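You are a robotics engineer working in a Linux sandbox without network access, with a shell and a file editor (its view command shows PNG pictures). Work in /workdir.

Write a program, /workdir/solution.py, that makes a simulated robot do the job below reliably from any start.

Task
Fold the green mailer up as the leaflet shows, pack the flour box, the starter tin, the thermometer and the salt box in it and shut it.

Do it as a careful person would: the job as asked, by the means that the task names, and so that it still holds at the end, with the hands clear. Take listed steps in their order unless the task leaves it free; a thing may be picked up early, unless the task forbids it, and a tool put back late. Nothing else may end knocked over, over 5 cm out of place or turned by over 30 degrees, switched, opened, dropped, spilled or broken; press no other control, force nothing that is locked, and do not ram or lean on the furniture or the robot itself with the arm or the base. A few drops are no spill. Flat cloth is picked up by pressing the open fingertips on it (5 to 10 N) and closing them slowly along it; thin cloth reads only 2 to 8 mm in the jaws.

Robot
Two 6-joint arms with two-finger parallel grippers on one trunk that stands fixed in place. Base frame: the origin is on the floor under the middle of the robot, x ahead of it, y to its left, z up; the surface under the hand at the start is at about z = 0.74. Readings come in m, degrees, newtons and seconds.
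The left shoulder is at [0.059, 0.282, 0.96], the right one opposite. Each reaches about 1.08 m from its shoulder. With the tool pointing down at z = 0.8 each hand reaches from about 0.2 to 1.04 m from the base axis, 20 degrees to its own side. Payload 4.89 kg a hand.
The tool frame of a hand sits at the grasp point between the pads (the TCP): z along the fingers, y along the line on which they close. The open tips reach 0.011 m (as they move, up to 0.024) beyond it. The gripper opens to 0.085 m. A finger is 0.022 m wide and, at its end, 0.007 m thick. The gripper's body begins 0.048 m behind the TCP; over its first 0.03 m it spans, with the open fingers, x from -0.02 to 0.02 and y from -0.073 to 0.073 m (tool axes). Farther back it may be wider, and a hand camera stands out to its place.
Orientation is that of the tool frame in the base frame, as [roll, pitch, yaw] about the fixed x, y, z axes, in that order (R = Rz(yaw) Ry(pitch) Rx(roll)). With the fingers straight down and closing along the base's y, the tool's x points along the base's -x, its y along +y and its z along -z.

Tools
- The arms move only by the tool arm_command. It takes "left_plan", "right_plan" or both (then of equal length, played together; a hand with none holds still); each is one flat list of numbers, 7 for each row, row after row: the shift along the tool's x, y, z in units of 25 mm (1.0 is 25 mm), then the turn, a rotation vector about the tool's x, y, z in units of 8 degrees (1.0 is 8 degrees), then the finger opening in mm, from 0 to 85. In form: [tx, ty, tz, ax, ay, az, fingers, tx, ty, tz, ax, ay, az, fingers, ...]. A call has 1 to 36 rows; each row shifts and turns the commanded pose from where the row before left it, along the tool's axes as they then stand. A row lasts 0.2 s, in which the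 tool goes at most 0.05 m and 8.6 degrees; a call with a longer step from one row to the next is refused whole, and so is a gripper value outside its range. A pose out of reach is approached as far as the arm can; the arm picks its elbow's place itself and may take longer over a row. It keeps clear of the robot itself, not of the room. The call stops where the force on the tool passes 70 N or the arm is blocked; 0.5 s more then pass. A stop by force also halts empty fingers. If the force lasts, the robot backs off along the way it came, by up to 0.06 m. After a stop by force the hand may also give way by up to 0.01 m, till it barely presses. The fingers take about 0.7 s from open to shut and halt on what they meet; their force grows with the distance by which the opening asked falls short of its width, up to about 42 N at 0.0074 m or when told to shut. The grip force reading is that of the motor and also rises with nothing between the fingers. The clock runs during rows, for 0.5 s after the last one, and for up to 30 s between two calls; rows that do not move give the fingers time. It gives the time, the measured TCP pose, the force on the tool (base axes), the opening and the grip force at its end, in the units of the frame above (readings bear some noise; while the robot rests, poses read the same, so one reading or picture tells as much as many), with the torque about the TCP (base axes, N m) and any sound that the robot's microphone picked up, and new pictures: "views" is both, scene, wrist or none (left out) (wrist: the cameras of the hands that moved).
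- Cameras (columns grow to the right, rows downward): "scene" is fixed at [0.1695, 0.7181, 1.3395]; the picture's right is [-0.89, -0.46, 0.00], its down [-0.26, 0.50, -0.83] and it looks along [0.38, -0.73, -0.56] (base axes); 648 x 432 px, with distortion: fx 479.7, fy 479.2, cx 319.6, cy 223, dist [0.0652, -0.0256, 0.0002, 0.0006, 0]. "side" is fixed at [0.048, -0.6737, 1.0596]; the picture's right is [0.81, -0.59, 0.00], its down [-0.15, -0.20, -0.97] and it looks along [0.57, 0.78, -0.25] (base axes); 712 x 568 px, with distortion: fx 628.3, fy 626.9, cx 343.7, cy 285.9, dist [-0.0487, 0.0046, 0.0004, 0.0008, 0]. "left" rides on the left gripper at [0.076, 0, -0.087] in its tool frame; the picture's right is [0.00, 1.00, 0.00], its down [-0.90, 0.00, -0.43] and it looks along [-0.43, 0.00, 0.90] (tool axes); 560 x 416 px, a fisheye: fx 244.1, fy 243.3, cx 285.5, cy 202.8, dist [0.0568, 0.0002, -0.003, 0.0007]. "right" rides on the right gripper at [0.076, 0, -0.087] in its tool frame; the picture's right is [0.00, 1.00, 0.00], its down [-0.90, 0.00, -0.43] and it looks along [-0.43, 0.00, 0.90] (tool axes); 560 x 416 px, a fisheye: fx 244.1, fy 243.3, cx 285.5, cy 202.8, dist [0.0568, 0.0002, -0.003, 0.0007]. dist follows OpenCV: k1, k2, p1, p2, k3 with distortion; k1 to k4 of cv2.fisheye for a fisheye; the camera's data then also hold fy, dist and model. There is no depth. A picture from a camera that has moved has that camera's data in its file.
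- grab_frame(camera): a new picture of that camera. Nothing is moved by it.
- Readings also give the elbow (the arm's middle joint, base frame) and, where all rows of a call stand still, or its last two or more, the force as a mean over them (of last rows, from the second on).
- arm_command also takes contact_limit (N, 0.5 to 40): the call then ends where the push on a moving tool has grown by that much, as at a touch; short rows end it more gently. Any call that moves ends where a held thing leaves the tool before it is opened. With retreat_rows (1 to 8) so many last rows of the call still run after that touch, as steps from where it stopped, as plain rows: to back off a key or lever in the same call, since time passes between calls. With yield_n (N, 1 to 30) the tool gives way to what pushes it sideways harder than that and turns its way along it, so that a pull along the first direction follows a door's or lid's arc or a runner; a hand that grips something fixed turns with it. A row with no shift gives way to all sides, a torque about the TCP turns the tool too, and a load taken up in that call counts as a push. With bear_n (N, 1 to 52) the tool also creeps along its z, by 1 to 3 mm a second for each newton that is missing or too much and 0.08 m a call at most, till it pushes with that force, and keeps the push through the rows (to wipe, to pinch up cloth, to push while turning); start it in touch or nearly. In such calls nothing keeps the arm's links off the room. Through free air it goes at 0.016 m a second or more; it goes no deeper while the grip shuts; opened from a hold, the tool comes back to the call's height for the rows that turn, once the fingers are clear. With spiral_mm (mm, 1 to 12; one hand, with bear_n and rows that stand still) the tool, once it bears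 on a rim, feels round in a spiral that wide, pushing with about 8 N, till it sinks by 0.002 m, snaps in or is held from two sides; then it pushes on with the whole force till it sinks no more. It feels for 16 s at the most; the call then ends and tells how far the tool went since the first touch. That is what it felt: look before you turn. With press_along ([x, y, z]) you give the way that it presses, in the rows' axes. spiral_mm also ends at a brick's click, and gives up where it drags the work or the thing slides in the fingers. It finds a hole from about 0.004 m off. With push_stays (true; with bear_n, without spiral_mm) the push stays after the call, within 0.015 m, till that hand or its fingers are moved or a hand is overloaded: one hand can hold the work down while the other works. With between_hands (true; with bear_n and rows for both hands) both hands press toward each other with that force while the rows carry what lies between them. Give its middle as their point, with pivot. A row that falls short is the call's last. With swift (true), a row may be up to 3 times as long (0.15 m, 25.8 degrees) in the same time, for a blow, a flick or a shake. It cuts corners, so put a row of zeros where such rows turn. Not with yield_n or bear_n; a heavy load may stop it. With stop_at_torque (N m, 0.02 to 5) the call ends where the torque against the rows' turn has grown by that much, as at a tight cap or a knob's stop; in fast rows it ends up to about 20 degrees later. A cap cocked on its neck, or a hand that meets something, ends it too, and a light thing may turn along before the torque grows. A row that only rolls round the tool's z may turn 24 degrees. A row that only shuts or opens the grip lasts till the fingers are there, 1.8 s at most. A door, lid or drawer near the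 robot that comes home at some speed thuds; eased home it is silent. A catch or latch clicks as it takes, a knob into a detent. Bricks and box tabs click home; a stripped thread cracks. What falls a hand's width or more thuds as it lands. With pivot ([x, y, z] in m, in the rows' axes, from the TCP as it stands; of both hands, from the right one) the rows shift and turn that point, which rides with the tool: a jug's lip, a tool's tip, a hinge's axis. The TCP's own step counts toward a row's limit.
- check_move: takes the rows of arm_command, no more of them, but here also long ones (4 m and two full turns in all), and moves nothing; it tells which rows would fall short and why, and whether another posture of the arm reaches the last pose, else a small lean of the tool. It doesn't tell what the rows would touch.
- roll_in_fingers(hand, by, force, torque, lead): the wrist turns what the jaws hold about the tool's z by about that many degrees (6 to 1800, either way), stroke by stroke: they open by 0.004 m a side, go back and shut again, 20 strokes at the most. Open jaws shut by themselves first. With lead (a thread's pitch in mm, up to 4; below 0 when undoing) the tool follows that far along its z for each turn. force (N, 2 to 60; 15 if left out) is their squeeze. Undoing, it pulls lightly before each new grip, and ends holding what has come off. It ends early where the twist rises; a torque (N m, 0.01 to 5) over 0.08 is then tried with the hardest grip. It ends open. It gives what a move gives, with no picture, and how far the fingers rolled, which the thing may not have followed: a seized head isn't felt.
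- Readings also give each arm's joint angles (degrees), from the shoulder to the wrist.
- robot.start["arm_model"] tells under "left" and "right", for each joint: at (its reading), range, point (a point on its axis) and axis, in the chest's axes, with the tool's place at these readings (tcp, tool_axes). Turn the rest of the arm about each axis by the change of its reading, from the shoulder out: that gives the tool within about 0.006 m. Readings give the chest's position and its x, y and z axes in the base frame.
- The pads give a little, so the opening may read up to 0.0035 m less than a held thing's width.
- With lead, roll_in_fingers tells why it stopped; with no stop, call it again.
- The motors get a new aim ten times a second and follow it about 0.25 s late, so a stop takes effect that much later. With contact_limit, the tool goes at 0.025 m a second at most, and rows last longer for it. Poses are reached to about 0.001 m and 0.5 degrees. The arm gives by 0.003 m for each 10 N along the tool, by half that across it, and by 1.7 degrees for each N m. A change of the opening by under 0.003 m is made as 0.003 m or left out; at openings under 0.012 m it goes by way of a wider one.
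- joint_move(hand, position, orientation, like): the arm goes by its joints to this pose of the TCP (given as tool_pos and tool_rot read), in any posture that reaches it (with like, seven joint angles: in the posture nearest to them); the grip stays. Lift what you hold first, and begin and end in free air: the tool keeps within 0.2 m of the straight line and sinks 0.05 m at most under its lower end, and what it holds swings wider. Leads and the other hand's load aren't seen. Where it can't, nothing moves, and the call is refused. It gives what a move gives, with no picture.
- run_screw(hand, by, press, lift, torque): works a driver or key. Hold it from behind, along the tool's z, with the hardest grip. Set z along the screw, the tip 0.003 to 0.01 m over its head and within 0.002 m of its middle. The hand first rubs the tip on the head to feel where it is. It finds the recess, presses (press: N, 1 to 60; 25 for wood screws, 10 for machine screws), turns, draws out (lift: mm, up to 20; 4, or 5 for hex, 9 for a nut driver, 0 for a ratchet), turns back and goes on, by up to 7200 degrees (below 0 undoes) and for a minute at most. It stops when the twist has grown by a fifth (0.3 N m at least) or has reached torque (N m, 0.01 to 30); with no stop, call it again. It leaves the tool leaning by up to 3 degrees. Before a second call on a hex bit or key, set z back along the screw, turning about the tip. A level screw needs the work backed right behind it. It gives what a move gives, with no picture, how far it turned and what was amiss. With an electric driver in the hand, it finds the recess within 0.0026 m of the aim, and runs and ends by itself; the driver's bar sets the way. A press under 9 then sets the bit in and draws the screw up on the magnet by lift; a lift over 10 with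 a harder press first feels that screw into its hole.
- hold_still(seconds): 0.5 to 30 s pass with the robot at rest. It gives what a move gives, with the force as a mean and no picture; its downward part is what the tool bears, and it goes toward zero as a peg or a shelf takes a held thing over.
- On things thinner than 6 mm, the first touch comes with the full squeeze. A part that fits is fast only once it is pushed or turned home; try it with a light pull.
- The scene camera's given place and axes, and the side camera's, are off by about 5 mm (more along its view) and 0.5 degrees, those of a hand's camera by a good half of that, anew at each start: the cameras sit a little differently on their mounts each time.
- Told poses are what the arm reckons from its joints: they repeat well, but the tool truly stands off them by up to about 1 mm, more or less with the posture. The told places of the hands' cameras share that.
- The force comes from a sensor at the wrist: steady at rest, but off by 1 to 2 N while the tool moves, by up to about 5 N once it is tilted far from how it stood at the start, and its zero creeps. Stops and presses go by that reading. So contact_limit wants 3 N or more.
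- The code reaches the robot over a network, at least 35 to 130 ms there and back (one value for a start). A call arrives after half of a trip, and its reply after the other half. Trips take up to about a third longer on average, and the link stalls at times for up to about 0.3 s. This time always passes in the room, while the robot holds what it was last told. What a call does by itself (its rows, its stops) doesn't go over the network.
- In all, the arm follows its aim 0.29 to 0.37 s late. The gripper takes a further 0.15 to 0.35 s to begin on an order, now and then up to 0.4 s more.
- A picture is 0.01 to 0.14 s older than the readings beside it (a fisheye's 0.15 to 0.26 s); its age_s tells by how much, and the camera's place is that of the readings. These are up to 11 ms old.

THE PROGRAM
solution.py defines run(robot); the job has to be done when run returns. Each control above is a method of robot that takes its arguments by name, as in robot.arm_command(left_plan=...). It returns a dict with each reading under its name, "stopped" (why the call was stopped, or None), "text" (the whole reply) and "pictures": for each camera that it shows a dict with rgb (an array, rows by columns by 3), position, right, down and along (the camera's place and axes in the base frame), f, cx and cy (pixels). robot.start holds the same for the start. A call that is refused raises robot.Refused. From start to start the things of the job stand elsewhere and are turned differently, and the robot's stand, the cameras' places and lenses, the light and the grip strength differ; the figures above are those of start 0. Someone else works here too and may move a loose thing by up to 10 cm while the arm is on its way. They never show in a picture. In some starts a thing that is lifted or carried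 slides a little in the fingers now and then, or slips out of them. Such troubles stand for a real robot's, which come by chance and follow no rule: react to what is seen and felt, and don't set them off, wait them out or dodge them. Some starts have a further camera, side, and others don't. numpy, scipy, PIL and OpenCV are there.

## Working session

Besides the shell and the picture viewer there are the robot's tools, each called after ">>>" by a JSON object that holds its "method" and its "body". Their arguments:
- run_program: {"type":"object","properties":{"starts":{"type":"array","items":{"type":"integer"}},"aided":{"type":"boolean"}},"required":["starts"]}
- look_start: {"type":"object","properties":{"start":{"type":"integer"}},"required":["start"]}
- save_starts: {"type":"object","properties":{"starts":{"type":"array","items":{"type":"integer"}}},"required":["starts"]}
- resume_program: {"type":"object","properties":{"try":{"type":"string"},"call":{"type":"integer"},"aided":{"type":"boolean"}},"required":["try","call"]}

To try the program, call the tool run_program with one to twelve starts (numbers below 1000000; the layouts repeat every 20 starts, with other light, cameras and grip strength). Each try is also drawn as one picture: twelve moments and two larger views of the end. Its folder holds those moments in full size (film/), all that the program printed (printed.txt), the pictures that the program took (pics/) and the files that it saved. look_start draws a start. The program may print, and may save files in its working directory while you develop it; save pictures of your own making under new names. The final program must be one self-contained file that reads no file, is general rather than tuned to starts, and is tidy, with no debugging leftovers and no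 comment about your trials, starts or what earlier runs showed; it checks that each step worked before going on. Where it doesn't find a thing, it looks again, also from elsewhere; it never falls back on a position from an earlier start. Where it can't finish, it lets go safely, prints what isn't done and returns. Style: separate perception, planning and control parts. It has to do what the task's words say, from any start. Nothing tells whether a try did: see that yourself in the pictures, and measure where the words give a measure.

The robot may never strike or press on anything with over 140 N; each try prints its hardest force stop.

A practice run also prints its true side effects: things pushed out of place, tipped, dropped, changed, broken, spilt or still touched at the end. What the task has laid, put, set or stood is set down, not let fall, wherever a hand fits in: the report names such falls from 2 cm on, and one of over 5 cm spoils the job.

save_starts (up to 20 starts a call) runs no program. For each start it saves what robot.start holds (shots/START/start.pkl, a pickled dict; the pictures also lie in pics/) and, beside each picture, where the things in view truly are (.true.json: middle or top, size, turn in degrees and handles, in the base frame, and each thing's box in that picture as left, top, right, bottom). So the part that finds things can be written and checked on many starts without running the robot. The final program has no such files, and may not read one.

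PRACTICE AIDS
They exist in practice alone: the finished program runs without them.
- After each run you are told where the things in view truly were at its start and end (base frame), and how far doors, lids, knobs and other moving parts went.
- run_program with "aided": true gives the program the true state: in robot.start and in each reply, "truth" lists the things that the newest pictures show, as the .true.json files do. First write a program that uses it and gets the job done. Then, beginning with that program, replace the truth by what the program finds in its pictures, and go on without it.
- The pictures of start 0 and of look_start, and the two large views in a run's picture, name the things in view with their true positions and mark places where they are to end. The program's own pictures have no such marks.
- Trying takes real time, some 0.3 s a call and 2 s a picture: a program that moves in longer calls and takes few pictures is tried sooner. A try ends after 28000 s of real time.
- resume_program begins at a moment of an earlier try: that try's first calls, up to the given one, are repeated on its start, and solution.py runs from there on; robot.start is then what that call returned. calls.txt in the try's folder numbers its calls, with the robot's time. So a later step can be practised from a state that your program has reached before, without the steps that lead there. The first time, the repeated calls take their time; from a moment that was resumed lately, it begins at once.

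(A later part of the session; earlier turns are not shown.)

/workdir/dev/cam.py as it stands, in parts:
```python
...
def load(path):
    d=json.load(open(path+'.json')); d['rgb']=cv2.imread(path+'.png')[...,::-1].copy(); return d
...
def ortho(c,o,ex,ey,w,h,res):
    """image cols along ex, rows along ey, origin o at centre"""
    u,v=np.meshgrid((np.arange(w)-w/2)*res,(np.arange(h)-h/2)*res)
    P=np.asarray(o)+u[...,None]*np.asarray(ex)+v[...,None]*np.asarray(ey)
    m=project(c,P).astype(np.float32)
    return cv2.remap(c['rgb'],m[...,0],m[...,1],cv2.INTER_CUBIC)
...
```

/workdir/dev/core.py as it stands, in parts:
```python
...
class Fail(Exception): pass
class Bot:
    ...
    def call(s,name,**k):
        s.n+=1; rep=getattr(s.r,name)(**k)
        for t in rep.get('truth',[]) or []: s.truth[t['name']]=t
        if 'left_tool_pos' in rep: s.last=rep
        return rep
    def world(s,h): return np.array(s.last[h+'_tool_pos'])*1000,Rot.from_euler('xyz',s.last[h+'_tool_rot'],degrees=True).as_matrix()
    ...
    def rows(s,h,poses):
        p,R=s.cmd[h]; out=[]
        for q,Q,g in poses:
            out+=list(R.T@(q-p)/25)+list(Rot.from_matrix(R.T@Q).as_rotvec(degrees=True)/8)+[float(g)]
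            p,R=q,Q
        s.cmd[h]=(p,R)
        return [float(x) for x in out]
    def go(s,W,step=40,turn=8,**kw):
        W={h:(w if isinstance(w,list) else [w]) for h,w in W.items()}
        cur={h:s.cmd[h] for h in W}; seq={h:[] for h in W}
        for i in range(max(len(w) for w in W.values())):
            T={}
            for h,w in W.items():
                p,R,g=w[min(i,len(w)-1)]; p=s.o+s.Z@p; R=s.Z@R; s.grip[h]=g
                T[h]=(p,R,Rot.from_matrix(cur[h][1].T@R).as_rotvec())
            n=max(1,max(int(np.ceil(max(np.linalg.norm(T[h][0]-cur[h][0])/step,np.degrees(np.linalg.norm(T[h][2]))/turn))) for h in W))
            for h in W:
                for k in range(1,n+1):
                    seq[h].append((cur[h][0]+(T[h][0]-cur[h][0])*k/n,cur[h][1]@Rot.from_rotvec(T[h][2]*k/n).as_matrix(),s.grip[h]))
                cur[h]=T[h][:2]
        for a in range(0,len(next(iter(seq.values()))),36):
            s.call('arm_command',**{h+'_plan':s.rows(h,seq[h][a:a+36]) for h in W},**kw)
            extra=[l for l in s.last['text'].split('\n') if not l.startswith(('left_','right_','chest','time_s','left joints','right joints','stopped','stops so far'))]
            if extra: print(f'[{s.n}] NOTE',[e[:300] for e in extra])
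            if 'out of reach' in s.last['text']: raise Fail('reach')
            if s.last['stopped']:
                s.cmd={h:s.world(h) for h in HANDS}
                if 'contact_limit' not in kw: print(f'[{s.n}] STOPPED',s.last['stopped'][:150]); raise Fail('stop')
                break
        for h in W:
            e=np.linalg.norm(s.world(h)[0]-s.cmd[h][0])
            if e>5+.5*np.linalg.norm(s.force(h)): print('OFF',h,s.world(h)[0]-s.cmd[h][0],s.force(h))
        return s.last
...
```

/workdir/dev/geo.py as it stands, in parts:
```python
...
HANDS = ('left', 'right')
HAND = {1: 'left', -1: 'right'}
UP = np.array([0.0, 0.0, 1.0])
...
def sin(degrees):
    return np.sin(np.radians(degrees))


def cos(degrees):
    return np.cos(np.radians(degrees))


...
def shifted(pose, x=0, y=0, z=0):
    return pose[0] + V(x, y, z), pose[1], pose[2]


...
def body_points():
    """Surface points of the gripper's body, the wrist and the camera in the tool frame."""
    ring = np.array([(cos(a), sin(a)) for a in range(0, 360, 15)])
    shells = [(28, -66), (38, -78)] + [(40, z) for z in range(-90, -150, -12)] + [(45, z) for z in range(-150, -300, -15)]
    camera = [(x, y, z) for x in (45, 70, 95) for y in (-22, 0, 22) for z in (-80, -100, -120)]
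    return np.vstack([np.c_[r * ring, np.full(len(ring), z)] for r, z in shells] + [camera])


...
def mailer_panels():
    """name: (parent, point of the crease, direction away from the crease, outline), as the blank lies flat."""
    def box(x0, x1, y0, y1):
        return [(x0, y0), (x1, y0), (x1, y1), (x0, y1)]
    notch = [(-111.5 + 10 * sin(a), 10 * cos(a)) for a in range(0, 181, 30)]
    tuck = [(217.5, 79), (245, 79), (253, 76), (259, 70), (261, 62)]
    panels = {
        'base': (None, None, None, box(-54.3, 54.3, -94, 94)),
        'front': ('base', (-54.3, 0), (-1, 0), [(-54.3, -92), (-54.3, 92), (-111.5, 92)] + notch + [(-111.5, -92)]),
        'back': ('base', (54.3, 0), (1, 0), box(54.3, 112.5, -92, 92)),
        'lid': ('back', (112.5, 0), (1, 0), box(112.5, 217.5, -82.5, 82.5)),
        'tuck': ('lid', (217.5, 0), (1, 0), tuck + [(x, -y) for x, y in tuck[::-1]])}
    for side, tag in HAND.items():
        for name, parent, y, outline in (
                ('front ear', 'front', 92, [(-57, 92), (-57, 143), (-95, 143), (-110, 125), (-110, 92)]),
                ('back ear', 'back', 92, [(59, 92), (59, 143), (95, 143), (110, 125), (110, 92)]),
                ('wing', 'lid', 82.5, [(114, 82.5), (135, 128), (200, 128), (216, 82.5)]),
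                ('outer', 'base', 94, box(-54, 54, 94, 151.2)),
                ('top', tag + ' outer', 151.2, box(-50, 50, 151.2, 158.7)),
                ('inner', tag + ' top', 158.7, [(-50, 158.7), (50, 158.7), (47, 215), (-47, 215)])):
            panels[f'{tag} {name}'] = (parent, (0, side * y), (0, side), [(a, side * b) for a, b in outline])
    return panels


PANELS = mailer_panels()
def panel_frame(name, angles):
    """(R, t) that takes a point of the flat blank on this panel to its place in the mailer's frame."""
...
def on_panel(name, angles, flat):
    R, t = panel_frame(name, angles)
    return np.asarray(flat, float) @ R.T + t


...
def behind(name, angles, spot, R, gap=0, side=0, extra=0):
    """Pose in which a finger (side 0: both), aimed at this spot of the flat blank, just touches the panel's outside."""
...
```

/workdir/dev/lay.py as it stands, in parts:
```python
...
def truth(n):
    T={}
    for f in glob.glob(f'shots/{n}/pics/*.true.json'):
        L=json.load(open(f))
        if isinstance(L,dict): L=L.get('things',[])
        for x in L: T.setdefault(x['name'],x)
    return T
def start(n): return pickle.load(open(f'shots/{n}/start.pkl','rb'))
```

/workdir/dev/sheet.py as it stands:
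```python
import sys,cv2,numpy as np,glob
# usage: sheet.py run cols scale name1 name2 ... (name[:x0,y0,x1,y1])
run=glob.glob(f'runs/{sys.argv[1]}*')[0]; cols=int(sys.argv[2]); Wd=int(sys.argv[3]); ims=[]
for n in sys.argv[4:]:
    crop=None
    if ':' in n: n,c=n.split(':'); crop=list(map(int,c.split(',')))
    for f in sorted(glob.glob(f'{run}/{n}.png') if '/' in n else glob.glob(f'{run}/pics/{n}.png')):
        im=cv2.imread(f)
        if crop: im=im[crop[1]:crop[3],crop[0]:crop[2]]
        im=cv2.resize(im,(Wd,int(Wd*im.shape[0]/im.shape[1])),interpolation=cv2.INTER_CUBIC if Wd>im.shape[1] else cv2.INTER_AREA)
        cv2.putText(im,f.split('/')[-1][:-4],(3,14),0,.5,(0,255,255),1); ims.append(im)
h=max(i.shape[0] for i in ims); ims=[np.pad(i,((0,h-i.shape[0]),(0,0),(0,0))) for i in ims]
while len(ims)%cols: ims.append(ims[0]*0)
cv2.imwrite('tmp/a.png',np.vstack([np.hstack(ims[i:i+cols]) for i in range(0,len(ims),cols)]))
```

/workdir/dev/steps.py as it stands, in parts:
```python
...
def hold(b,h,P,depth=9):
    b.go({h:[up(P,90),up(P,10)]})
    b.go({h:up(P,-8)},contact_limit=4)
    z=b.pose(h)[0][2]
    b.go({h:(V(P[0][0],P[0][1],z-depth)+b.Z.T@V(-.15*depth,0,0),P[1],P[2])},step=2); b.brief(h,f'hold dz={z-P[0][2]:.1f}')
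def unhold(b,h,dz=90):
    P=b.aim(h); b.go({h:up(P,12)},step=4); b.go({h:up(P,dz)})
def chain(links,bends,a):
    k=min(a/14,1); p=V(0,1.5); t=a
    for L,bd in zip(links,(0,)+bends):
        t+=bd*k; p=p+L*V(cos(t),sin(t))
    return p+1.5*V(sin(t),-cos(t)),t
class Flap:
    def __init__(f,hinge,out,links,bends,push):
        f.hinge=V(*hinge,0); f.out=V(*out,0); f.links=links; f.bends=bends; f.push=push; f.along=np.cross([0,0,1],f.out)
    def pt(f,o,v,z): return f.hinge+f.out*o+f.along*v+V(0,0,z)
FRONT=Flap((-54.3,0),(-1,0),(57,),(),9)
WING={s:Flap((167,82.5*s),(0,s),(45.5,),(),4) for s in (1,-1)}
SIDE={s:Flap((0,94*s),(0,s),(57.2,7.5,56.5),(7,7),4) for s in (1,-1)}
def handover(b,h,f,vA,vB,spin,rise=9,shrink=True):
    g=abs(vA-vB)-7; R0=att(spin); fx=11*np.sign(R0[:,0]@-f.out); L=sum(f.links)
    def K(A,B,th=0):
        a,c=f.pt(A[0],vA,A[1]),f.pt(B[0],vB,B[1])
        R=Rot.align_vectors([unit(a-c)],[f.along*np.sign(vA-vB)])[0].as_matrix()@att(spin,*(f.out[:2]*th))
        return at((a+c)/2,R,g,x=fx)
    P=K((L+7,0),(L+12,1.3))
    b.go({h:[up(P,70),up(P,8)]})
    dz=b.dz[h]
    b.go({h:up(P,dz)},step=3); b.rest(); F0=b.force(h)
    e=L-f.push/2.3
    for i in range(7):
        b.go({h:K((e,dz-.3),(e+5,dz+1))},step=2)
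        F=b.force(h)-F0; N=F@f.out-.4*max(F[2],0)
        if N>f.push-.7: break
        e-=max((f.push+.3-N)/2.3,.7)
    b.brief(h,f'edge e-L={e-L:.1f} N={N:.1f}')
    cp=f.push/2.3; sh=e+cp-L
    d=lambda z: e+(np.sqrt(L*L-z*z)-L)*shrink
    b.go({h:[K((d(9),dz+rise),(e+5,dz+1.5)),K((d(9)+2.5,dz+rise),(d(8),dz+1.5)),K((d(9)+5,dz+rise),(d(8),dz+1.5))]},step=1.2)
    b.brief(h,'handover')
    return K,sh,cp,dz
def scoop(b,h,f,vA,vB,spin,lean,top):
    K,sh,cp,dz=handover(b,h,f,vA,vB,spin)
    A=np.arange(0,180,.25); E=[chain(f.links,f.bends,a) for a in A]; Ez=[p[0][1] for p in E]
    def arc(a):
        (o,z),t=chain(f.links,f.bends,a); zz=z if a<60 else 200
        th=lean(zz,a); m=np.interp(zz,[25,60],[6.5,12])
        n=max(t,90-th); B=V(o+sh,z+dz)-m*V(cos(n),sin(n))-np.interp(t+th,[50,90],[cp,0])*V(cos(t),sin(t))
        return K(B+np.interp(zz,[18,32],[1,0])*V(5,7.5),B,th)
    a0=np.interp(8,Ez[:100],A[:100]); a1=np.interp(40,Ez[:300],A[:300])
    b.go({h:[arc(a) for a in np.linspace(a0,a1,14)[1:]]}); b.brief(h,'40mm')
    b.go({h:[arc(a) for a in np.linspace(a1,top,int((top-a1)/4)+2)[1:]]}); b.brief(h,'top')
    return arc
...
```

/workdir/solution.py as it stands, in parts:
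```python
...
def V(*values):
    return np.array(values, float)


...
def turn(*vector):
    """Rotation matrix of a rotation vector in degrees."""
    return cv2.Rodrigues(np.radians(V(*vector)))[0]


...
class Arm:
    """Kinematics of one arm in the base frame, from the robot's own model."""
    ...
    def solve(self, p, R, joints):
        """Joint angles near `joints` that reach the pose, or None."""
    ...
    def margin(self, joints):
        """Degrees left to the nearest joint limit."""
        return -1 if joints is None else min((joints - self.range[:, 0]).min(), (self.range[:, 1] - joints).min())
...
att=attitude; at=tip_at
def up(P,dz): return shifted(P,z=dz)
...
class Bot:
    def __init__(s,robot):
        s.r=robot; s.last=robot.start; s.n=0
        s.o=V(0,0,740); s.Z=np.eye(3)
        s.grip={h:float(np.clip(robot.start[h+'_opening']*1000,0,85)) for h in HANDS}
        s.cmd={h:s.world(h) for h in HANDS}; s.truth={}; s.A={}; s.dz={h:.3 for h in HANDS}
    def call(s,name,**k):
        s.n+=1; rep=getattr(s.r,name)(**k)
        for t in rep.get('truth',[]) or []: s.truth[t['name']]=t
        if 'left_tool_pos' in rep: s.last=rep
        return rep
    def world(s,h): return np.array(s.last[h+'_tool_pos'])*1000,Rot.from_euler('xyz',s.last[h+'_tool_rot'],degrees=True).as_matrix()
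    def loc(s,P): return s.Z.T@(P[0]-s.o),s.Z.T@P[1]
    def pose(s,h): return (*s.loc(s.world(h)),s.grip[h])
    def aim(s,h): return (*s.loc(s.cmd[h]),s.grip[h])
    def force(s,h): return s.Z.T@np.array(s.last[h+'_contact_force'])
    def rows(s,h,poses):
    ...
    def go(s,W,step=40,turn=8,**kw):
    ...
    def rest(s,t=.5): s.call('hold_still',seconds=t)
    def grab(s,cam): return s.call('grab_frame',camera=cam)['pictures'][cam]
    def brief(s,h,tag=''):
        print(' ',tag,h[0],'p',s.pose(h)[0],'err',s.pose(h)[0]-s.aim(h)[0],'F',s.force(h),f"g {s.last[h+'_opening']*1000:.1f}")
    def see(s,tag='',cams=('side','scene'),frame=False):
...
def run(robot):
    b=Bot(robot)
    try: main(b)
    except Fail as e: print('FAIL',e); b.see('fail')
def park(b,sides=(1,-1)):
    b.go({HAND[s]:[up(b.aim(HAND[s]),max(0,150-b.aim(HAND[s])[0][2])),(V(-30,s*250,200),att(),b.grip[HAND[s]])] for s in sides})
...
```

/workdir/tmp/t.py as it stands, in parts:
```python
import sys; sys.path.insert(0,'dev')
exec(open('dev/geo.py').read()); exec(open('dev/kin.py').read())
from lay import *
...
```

```bash
cd /workdir; python3 - <<'E'
s=open('dev/core.py').read()
a=s.index("        for a in range(0,len(next(iter(seq.values()))),36):"); b=s.index("        for h in W:\n            e=np.linalg.norm")
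s=s[:a]+'''        a=0
        while a<len(next(iter(seq.values()))):
            want=dict(s.cmd)
            s.call('arm_command',**{h+'_plan':s.rows(h,seq[h][a:a+36]) for h in seq},**kw)
            extra=[l for l in s.last['text'].split('\\n') if not l.startswith(('left_','right_','chest','time_s','left joints','right joints','stopped','stops so far'))]
            if extra: print(f'[{s.n}] NOTE',[e[:300] for e in extra])
            if 'out of reach' in s.last['text']: raise Fail('reach')
            why=s.last['stopped']
            if why:
                s.cmd={h:s.world(h) for h in HANDS}
                if 'left the tool' in why:
                    row=int(why.split('row ')[1].split()[0]); print(f'[{s.n}] left-the-tool at row',row); a+=row-1; n=len(next(iter(seq.values())))
                    for h in HANDS: seq.setdefault(h,[(*want[h],s.grip[h])]*n)
                    for h in HANDS:
                        p,R=s.cmd[h]; q,Q,g=seq[h][a]; w=Rot.from_matrix(R.T@Q).as_rotvec()
                        seq[h]=[(p+(q-p)*k/3,R@Rot.from_rotvec(w*k/3).as_matrix(),g) for k in (1,2)]+seq[h][a:]
                    a=0; continue
                if 'contact_limit' not in kw: print(f'[{s.n}] STOPPED',why[:150]); raise Fail('stop')
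                break
            a+=36
'''+s[b:]
open('dev/core.py','w').write(s)
E
cat runs/015_start8/calls.txt | cut -c1-120 | tail -12; python3 dev/sheet.py 015 2 800 '*_side:150,200,650,480' 'film/11*'; ls runs/015_start8/pics runs/015_start8/film
```

```text
20 31.6 s arm_command
21 32.7 s hold_still
22 34.4 s arm_command
23 35.5 s hold_still
24 37.8 s arm_command
25 38.9 s hold_still
26 38.9 s grab_frame
27 41.2 s arm_command
28 42.3 s hold_still
29 44.7 s arm_command
30 44.7 s grab_frame
31 44.8 s grab_frame
runs/015_start8/film:
00_0s.png
01_0s.png
02_6s.png
03_12s.png
04_17s.png
05_25s.png
06_25s.png
07_30s.png
08_35s.png
09_41s.png
10_45s.png
11_45s.png

runs/015_start8/pics:
000_left.json
000_left.png
000_right.json
000_right.png
000_scene.json
000_scene.png
000_side.json
000_side.png
001_side.json
001_side.png
002_scene.json
002_scene.png
032_side.json
032_side.png
037_side.json
037_side.png
038_scene.json
038_scene.png
```

View /workdir/tmp/a.png

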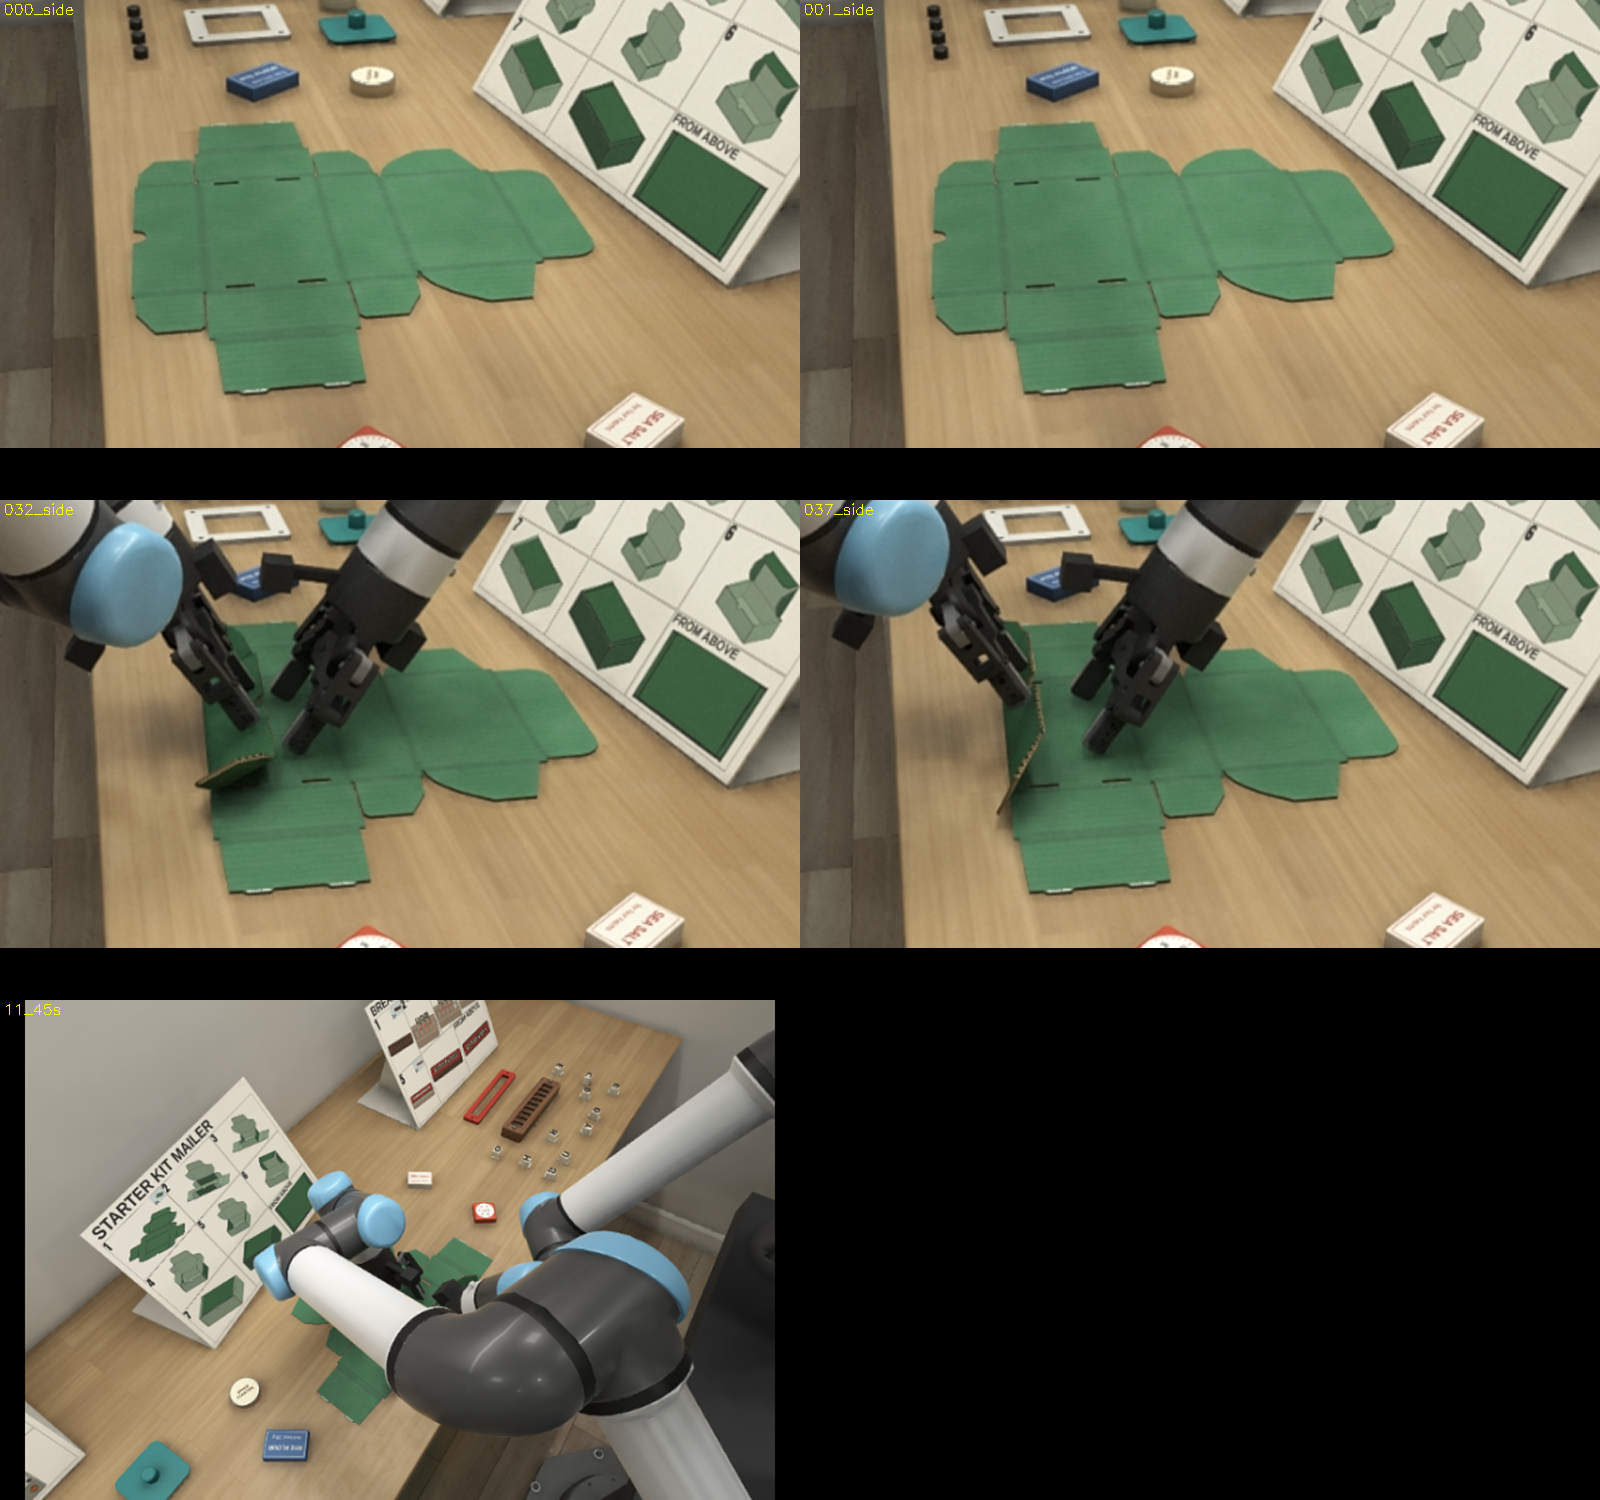

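```bash
cd /workdir; cat > dev/m.py <<'E'
def view(b,h,x,y,z,spin,tilt=25.5):
    R=att(spin)@turn(0,tilt,0)
    b.go({h:(V(x,y,z)-R@V(76,0,-87),R,85)}); b.rest(.6); b.grab(h)
def main(b):
    b.see('start',frame=True)
    park(b,(-1,))
    for v in ((50,0,300,0),(50,0,300,-90),(0,0,200,-90),(0,140,150,-90),(-70,70,150,-90),(100,100,150,-90),(170,70,150,-90),(170,0,170,-90),(50,0,300,-150)):
        view(b,'left',*v)
    park(b,(1,))
    for v in ((50,0,300,0),(50,0,300,90),(0,0,200,90),(0,-140,150,90),(170,-70,150,90),(50,0,300,150)):
        view(b,'right',*v)
E
./mk; python3 -c "
from solution import *
R=att(0)@turn(0,25.5,0); print(np.round(R@V(-.43,0,.9),2))"
```

```text
[ 0.  0. -1.]
```

>>> {"method": "run_program", "body": {"starts": [13], "aided": true}}

```text
start 13: the program ran to its end; ended at 57 s after 49 calls; force stops 0; side effects: none; picture: runs/016_start13/film.png
truly, at the start (base frame, m): green mailer middle [0.477, 0.023, 0.741], turned -91.0 degrees; flour box middle [0.673, 0.245, 0.748], turned -170.0 degrees; green mailer inside top [0.481, 0.022, 0.743], turned -91.0 degrees; starter tin middle [0.379, 0.282, 0.749], turned 147.0 degrees; thermometer middle [0.525, -0.288, 0.748], turned 8.0 degrees; salt box middle [0.377, -0.371, 0.748], turned 166.0 degrees; green mailer right inner wall middle [0.474, -0.164, 0.741], turned to 0.0 degrees (shut 90.0, open 0.0); green mailer right wall top middle [0.474, -0.132, 0.741], turned to 0.0 degrees (shut 90.0, open 0.0); letter o block middle [0.522, -0.465, 0.753], turned -170.0 degrees; green mailer right back ear middle [0.557, -0.092, 0.741], turned to 0.0 degrees (shut 90.0, open 0.0); green mailer right outer wall middle [0.475, -0.1, 0.741], turned to -0.0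 degrees (shut 90.0, open 0.0); green mailer right lid wing middle [0.64, -0.083, 0.741], turned to 0.0 degrees (shut 90.0, open 0.0); letter h block middle [0.452, -0.475, 0.753], turned -87.0 degrees; warmer lid middle [0.637, 0.48, 0.755], turned -90.0 degrees; green mailer left lid wing middle [0.643, 0.123, 0.741], turned to 0.0 degrees (shut 90.0, open 0.0); green mailer right front ear middle [0.393, -0.09, 0.741], turned to -0.0 degrees (shut 90.0, open 0.0)
truly, at the end (base frame, m): green mailer middle [0.477, 0.023, 0.741], turned -91.0 degrees; flour box middle [0.673, 0.245, 0.748], turned -170.0 degrees; green mailer inside top [0.481, 0.022, 0.743], turned -91.0 degrees; starter tin middle [0.379, 0.282, 0.749], turned 147.0 degrees; thermometer middle [0.525, -0.288, 0.748], turned 8.0 degrees; salt box middle [0.377, -0.371, 0.748], turned 166.0 degrees; green mailer back wall middle [0.56, 0.021, 0.741], turned to -0.0 degrees (shut 90.0, open 0.0); green mailer left inner wall middle [0.48, 0.209, 0.741], turned to 0.0 degrees (shut 90.0, open 0.0); green mailer front wall middle [0.394, 0.024, 0.741], turned to 0.0 degrees (shut 90.0, open 0.0); green mailer left outer wall middle [0.479, 0.145, 0.741], turned to -0.0 degrees (shut 90.0, open 0.0); green mailer left back ear middle [0.56, 0.135, 0.741], turned to 0.0 degrees (shut 90.0, open 0.0); green mailer left wall top middle [0.479, 0.177, 0.741], turned to 0.0 degrees (shut 90.0, open 0.0); green mailer right outer wall middle [0.475, -0.1, 0.741], turned to -0.0 degrees (shut 90.0, open 0.0); green mailer right back ear middle [0.557, -0.092, 0.741], turned to 0.0 degrees (shut 90.0, open 0.0); green mailer lid middle [0.641, 0.02, 0.741], turned to -0.0 degrees (shut 90.0, open 0.0);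 green mailer left front ear middle [0.397, 0.137, 0.741], turned to -0.0 degrees (shut 90.0, open 0.0)
truly, parts that move: green mailer right inner wall turns from 90 (shut) to 0 (open) degrees: 0 at the start, 0 to 0 on the way, 0 at the end; green mailer right wall top turns from 90 (shut) to 0 (open) degrees: 0 at the start, 0 to 0 on the way, 0 at the end; green mailer right back ear turns from 90 (shut) to 0 (open) degrees: 0 at the start, 0 to 0 on the way, 0 at the end; green mailer right outer wall turns from 90 (shut) to 0 (open) degrees: -0 at the start, -0 to -0 on the way, -0 at the end; green mailer right lid wing turns from 90 (shut) to 0 (open) degrees: 0 at the start, 0 to 0 on the way, 0 at the end; green mailer left lid wing turns from 90 (shut) to 0 (open) degrees: 0 at the start, 0 to 0 on the way, 0 at the end; green mailer right front ear turns from 90 (shut) to 0 (open) degrees: -0 at the start, -0 to -0 on the way, -0 at the end; green mailer front wall turns from 90 (shut) to 0 (open) degrees: 0 at the start, 0 to 0 on the way, 0 at the end
[2] t0 start:  | d [476.9  23. ] -1.1 z 0.741 tilt 0
```

```bash
cd /workdir; ls runs/016_start13/pics/*left.png runs/016_start13/pics/*right.png | xargs -n1 basename | tr '\n' ' '; cat > tmp/o.py <<'E'
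import sys,glob; sys.path.insert(0,'dev')
from cam import *
exec(open('dev/geo.py').read())
a=-1.1; ex=V(cos(a),sin(a),0); ey=V(-sin(a),cos(a),0); o=V(.4769,.023,.743)
F=sorted(glob.glob('runs/016_start13/pics/*_left.png'))
out=[]
for f,(cx,cy) in zip([F[4],F[7]],[(-10,145),(170,70)]):
    c=load(f[:-4]); S=4; w,h=230*S,180*S
    im=ortho(c,o+ex*cx/1e3+ey*cy/1e3,ex,-ey,w,h,1e-3/S)[...,::-1].copy()
    px=lambda x,y:(int(round((x-cx)*S+w/2)),int(round(h/2-(y-cy)*S)))
    for x in range(-140,300,20): cv2.putText(im,str(x),(px(x,0)[0]-10,12),0,.4,(0,0,0))
    for y in range(-40,260,20): cv2.putText(im,str(y),(0,px(0,y)[1]+4),0,.4,(0,0,0))
    for x in range(-140,300,10):
        for y in range(-40,260,10): cv2.circle(im,px(x,y),1,(0,0,255) if x%20==0 and y%20==0 else (255,255,255),-1)
    for k,p in PANELS.items(): cv2.polylines(im,[np.array([px(*q) for q in p[3]])],True,(255,0,255),1)
    out.append(im)
cv2.imwrite('tmp/a.png',np.hstack(out))
E
python3 tmp/o.py
```

```text
000_left.png 000_right.png 007_left.png 010_left.png 014_left.png 017_left.png 021_left.png 024_left.png 028_left.png 031_left.png 035_left.png 040_right.png 044_right.png 047_right.png 051_right.png 055_right.png 058_right.png 
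```

View /workdir/tmp/a.png

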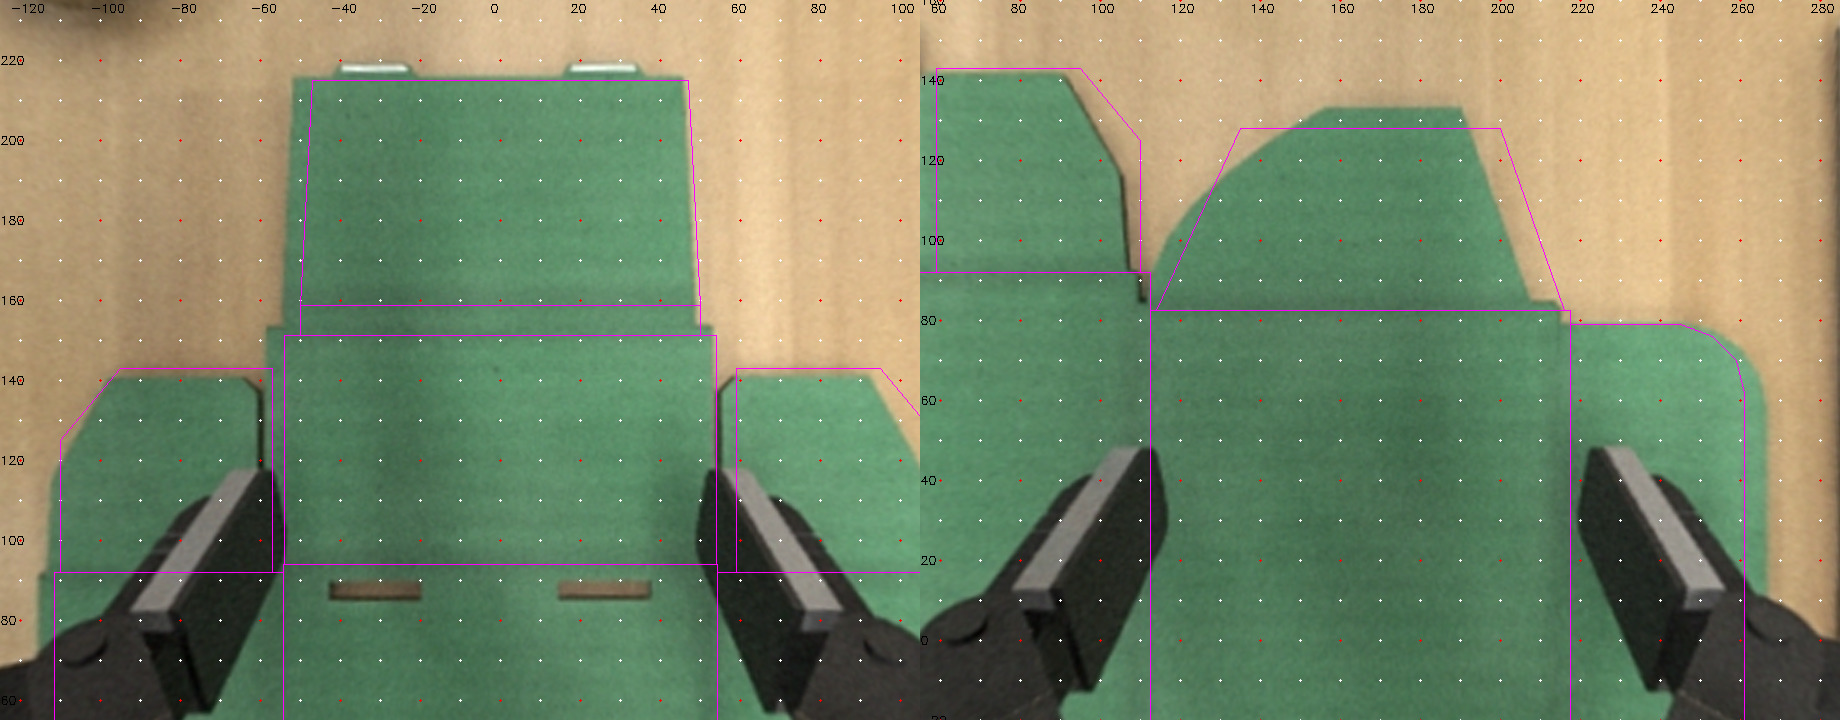

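```bash
cd /workdir; python3 - <<'E'
s=open('dev/geo.py').read()
a=s.index("    notch = [(-111.5"); b=s.index("    return panels")
s=s[:a]+'''    notch = [(-112.5 + 10 * sin(a), 10 * cos(a)) for a in range(0, 181, 30)]
    tuck = [(217.5, 79.5)] + [(249 + 20 * sin(a), 59.5 + 20 * cos(a)) for a in range(0, 91, 15)]
    ear = [(58, 92), (58, 137.5), (62, 141.5), (94.5, 141.5), (108, 116), (109.7, 92)]
    wing = [(115, 82.5), (117, 98), (124, 108), (135, 118), (147, 126), (159, 133), (193, 133), (210.8, 82.5)]
    panels = {
        'base': (None, None, None, box(-54.3, 54.3, -94, 94)),
        'front': ('base', (-54.3, 0), (-1, 0), [(-54.3, -92), (-54.3, 92), (-112.5, 92)] + notch + [(-112.5, -92)]),
        'back': ('base', (54.3, 0), (1, 0), box(54.3, 112.5, -92, 92)),
        'lid': ('back', (112.5, 0), (1, 0), box(112.5, 217.5, -84.5, 84.5)),
        'tuck': ('lid', (217.5, 0), (1, 0), tuck + [(x, -y) for x, y in tuck[::-1]])}
    for side, tag in HAND.items():
        for name, parent, y, outline in (
                ('front ear', 'front', 92, [(-x, y) for x, y in ear]),
                ('back ear', 'back', 92, ear),
                ('wing', 'lid', 82.5, wing),
                ('outer', 'base', 94, box(-55.8, 55.8, 94, 152.7)),
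                ('top', tag + ' outer', 151.2, box(-51.5, 51.5, 151.2, 158.7)),
                ('inner', tag + ' top', 158.7, [(-51.3, 158.7), (51.3, 158.7), (48.7, 216), (-48.7, 216)])):
            panels[f'{tag} {name}'] = (parent, (0, side * y), (0, side), [(a, side * b) for a, b in outline])
'''+s[b:]
s=s.replace("    return np.vstack([np.c_[r * ring, np.full(len(ring), z)] for r, z in shells] + [camera])","    plug = [(-65, y, z) for y in (-15, 15) for z in (-75, -105)]\n    return np.vstack([np.c_[r * ring, np.full(len(ring), z)] for r, z in shells] + [camera, plug])")
open('dev/geo.py','w').write(s)
s=open('dev/steps.py').read()
a=s.index("def chain(")
s=s[:a]+'''class Flap:
    """edge: flat point on the free edge where the second finger bears; bends: share of elastic bend per crease"""
    def __init__(f,panel,crease,edge,out,spread,bends,push,lean):
        f.panel=panel; f.crease=crease; f.edge=V(*edge,0); f.out=V(*out,0); f.spread=V(*spread,0); f.bends=bends; f.push=push; f.lean=lean
    def angles(f,a): return {f.crease:a,**{k:v*min(a/14,1) for k,v in f.bends.items()}}
    def at(f,a):
        R,t=panel_frame(f.panel,f.angles(a)); d=R@f.out
        return R@f.edge+t,np.degrees(np.arctan2(d[2],d@f.out))
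def front_flap(s): return Flap('front','front',(-112.5,28.5*s),(-1,0),(0,-57*s),{},9,30)
def lid_flap(s): return Flap('tuck','back',(225,79.5*s),(0,s),(23,0),{'lid':9},3.5,40)
def side_flap(s): n=HAND[s]; return Flap(n+' inner',n+' outer',(-28,219*s),(0,s),(56,0),{n+' top':7,n+' inner':7},4,30)
def tips(f,spin,B,out,rise,th=0):
    """pose with finger B's face at B and finger A further out and higher"""
    D=np.linalg.norm(f.spread); u=f.spread/D; R0=att(spin)
    w=f.out*out+UP*rise; w=w+u*np.sqrt(D*D-w@w)
    R=Rot.align_vectors([w/D],[u])[0].as_matrix()@att(spin,*(f.out[:2]*th))
    return at(B+w/2,R,D-7,x=11*np.sign(R0[:,0]@-f.out))
def touch_table(b,h,f,spin):
    P=tips(f,spin,f.edge+f.out*8,0,0)
    b.go({h:[up(P,70),up(P,8)]}); b.go({h:up(P,-6)},contact_limit=4)
    b.dz[h]=b.pose(h)[0][2]-P[0][2]+.3*b.force(h)[2]; print('  dz',round(b.dz[h],2))
    b.go({h:up(P,8)})
def scoop(b,h,f,spin,top):
    dz=b.dz[h]; D=np.linalg.norm(f.spread); low=1.3+11*0
    def K(A,B,base=f.edge): return tips(f,spin,base+f.out*B[0]+UP*(B[1]+dz),A[0]-B[0],A[1]-B[1])
    P=K((7,0),(12,1.3))
    b.go({h:[up(P,70),up(P,8)]}); b.go({h:P},step=3); b.rest(); F0=b.force(h)
    e=-f.push/2.3
    for i in range(7):
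        b.go({h:K((e,-.3),(e+5,1))},step=2)
        F=b.force(h)-F0; N=F@f.out-.4*max(F[2],0)
        if N>f.push-.7: break
        e-=max((f.push+.3-N)/2.3,.7)
    b.brief(h,f'edge e={e:.1f} N={N:.1f}')
    cp=f.push/2.3; sh=e+cp
    A=np.arange(0,80,.25); Ez=[f.at(a)[0][2] for a in A]; ang=lambda z:np.interp(z,Ez,A)
    d=lambda z:e+(f.at(ang(z))[0]-f.edge)@f.out
    b.go({h:[K((d(9),9),(e+5,1.5)),K((d(9)+2.5,9),(d(8),1.5)),K((d(9)+5,9),(d(8),1.5))]},step=1.2)
    b.brief(h,'handover')
    def arc(a):
        E,t=f.at(a); z=E[2] if a<60 else 200
        th=np.interp(z,[8,28],[0,f.lean]); m=np.interp(z,[25,60],[6.5,12]); n=max(t,90-th); k=np.interp(z,[18,32],[1,0])
        way=lambda t:f.out*cos(t)+UP*sin(t)
        return tips(f,spin,E+f.out*sh+UP*dz-m*way(n)-np.interp(t+th,[50,90],[cp,0])*way(t),5*k,7.5*k,th)
    b.go({h:[arc(ang(z)) for z in np.linspace(8,40,14)[1:]]}); b.brief(h,'40mm')
    b.go({h:[arc(a) for a in np.linspace(ang(40),top,int((top-ang(40))/4)+2)[1:]]}); b.brief(h,'top')
    return arc
def front(b,s=1,top=156):
    A,B=HAND[s],HAND[-s]; f=front_flap(s)
    touch_table(b,B,f,0)
    hold(b,A,at(V(22,0,3),att(0,35),85,x=-11))
    scoop(b,B,f,0,70)
    P=lambda a:behind('front',{'front':a},(-54.3-47,0),att(0,-30),50,extra=2)
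    b.go({B:[P(a) for a in np.arange(76,top+.1,5)]}); b.brief(B,'over'); b.see('over',('side',))
    b.go({B:[P(a) for a in np.arange(top,69,-10)]})
    b.go({B:up(b.aim(B),80)})
    unhold(b,A); park(b); b.see('front',frame=True)
def lid(b,s=1,top=90):
    B,A=HAND[s],HAND[-s]; f=lid_flap(s)
    touch_table(b,B,f,-90*s)
    hold(b,A,at(V(0,-35*s,3),att(90*s,0,-s*25),65,x=11))
    arc=scoop(b,B,f,-90*s,top); b.see('up',('side',))
    b.go({B:[arc(a) for a in np.arange(top,39,-8)]}); P=b.aim(B); b.go({B:[shifted(P,0,40*s,20),shifted(P,-60,120*s,80)]})
    unhold(b,A); park(b); b.see('lid',frame=True)
def back(b,s=1,a0=45,top=152):
    B,A=HAND[s],HAND[-s]
    hold(b,A,at(V(0,-190*s,3),att(90*s,0,-s*30),80,x=11))
    def P(a,r):
        name='back' if r<58 else 'lid' if r<163 else 'tuck'
        return behind(name,{'back':a,'lid':np.interp(r,[58,200],[0,9])*min(max(a-a0,0)/30,1)},(54.3+r,30*s),att(-90*s,np.interp(a,[70,100,150],[0,20,0]),15*s),0,extra=2*(r<100))
    W=[P(a,np.interp(a,[85,118],[200,48])) for a in np.arange(a0+10,top+.1,3)]
    Q=at(on_panel('back',{'back':a0-8},(275,30*s,0))+V(25,0,-20),W[0][1],0)
    b.go({B:[up(Q,120),Q]}); b.see('ready',('side',))
    b.go({B:W[:22]}); b.brief(B,'118'); b.see('118',('side',))
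    b.go({B:W[22:]}); b.brief(B,'over'); b.see('over',('side',))
    b.go({B:[behind('back',{'back':a},(54.3+48,30*s),att(-90*s,np.interp(a,[70,100,150],[40,30,0]),15*s),0) for a in np.arange(top,74,-7)]})
    b.go({B:shifted(b.aim(B),40,200*s,100)})
    unhold(b,A); park(b); b.see('back',frame=True)
'''
open('dev/steps.py','w').write(s)
E
cat > dev/m.py <<'E'
def main(b):
    b.see('start',frame=True)
    front(b); lid(b); back(b)
E
./mk
cat > dev/fake.py <<'E'
"""dry run of solution.py against a kinematic stand-in: reports IK margins and step sizes"""
import sys,importlib; sys.path.insert(0,'dev'); sys.path.insert(0,'.')
import numpy as np, lay, solution as S
from scipy.spatial.transform import Rotation as Rot
class Fake:
    class Refused(Exception): pass
    def __init__(s,n):
        s.start=lay.start(n); s.T=list(lay.truth(n).values()); s.arm={h:S.Arm(s.start,h) for h in S.HANDS}
        s.q={h:s.arm[h].zero for h in S.HANDS}; s.t=0; s.n=0; s.bad=[]
        s.P={h:(np.array(s.start[h+'_tool_pos'])*1000,Rot.from_euler('xyz',s.start[h+'_tool_rot'],degrees=True).as_matrix()) for h in S.HANDS}; s.g={h:85 for h in S.HANDS}
    def rep(s):
        s.n+=1; r=dict(text='',stopped=None,time_s=s.t,truth=s.T,pictures=s.start['pictures'] | {'side':None})
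        for h in S.HANDS: r.update({h+'_tool_pos':s.P[h][0]/1000,h+'_tool_rot':Rot.from_matrix(s.P[h][1]).as_euler('xyz',degrees=True),h+'_contact_force':[0,0,0],h+'_opening':s.g[h]/1000,h+'_gripper_force':0})
        return r
    def arm_command(s,**k):
        for h in S.HANDS:
            for i,r in enumerate(np.reshape(k.get(h+'_plan',[]),(-1,7))):
                p,R=s.P[h]; s.P[h]=(p+R@r[:3]*25,R@S.turn(*r[3:6]*8)); s.g[h]=r[6]
                q=s.arm[h].solve(*s.P[h],s.q[h])
                if s.arm[h].margin(q)<4: s.bad.append((s.n+1,h[0]))
                if q is not None: s.q[h]=q
        s.t+=.5+.2*max(len(k.get(h+'_plan',[])) for h in S.HANDS)/7
        return s.rep()
    def hold_still(s,seconds): s.t+=seconds; return s.rep()
    def grab_frame(s,camera): return s.rep()
if __name__=='__main__':
    import io,contextlib
    for n in (map(int,sys.argv[1:]) if sys.argv[1:] else range(20)):
        f=Fake(n); o=io.StringIO()
        with contextlib.redirect_stdout(o): S.run(f)
        if len(sys.argv)==2: print('\n'.join(l[:60] for l in o.getvalue().split('\n') if l.startswith(('[','FAIL'))))
        print(n,f't={f.t:.0f}',sorted(set(f.bad)))
E
python3 dev/fake.py 8; python3 dev/fake.py
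```

```text
[2] t0 start:  | d [596.2  69.6] -4.1 z 0.741 tilt 0
[3] NOTE ['']
[4] NOTE ['']
[5] NOTE ['']
[6] NOTE ['']
[7] NOTE ['']
[8] NOTE ['']
[9] NOTE ['']
[10] NOTE ['']
[12] NOTE ['']
[13] NOTE ['']
[14] NOTE ['']
[15] NOTE ['']
[16] NOTE ['']
[17] NOTE ['']
[18] NOTE ['']
[19] NOTE ['']
[20] NOTE ['']
[21] NOTE ['']
[22] NOTE ['']
[23] t32 over:  | d [0. 0.] 0.0 z 0.741 tilt 0
[24] NOTE ['']
[25] NOTE ['']
[26] NOTE ['']
[27] NOTE ['']
[28] NOTE ['']
[30] t39 front:  | d [0. 0.] 0.0 z 0.741 tilt 0
[31] NOTE ['']
[32] NOTE ['']
[33] NOTE ['']
[34] NOTE ['']
[35] NOTE ['']
[36] NOTE ['']
[37] NOTE ['']
[38] NOTE ['']
[40] NOTE ['']
[41] NOTE ['']
[42] NOTE ['']
[43] NOTE ['']
[44] NOTE ['']
[45] NOTE ['']
[46] NOTE ['']
[47] NOTE ['']
[48] NOTE ['']
[49] NOTE ['']
[50] t70 up:  | d [0. 0.] 0.0 z 0.741 tilt 0
[51] NOTE ['']
[52] NOTE ['']
[53] NOTE ['']
[54] NOTE ['']
[55] NOTE ['']
[57] t79 lid:  | d [0. 0.] 0.0 z 0.741 tilt 0
[58] NOTE ['']
[59] NOTE ['']
[60] NOTE ['']
[61] NOTE ['']
[62] t88 ready:  | d [0. 0.] 0.0 z 0.741 tilt 0
[63] NOTE ['']
[64] t93 118:  | d [0. 0.] 0.0 z 0.741 tilt 0
[65] NOTE ['']
[66] t96 over:  | d [0. 0.] 0.0 z 0.741 tilt 0
[67] NOTE ['']
[68] NOTE ['']
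[69] NOTE ['']
[70] NOTE ['']
[71] NOTE ['']
[73] t106 back:  | d [0. 0.] 0.0 z 0.741 tilt 0
8 t=106 []
0 t=106 [(61, 'l'), (68, 'l'), (71, 'l')]
1 t=105 []
2 t=105 []
3 t=106 []
4 t=105 []
5 t=106 [(58, 'r'), (59, 'r'), (60, 'r'), (61, 'l'), (68, 'l'), (69, 'r'), (70, 'r'), (71, 'l')]
6 t=106 []
7 t=105 []
8 t=106 []
9 t=105 [(37, 'l'), (61, 'l'), (67, 'l'), (68, 'l'), (71, 'l')]
10 t=106 []
11 t=106 []
12 t=106 []
13 t=106 []
14 t=105 []
15 t=105 [(61, 'l'), (68, 'l'), (71, 'l')]
16 t=105 [(6, 'l'), (7, 'l'), (8, 'l'), (26, 'l'), (27, 'l'), (28, 'l'), (31, 'l'), (32, 'l'), (33, 'l'), (37, 'l'), (38, 'l'), (40, 'l'), (41, 'l'), (42, 'l'), (43, 'l'), (44, 'l'), (45, 'l'), (46, 'l'), (47, 'l'), (48, 'l'), (49, 'l'), (51, 'l'), (52, 'l'), (55, 'l'), (61, 'l'), (63, 'l'), (67, 'l'), (68, 'l'), (71, 'l')]
17 t=106 []
18 t=105 []
19 t=106 []
```

```bash
cd /workdir; sed -i "s/r=dict(text='',/r=dict(text='time_s',/" dev/fake.py
```

```text
(no output)
```

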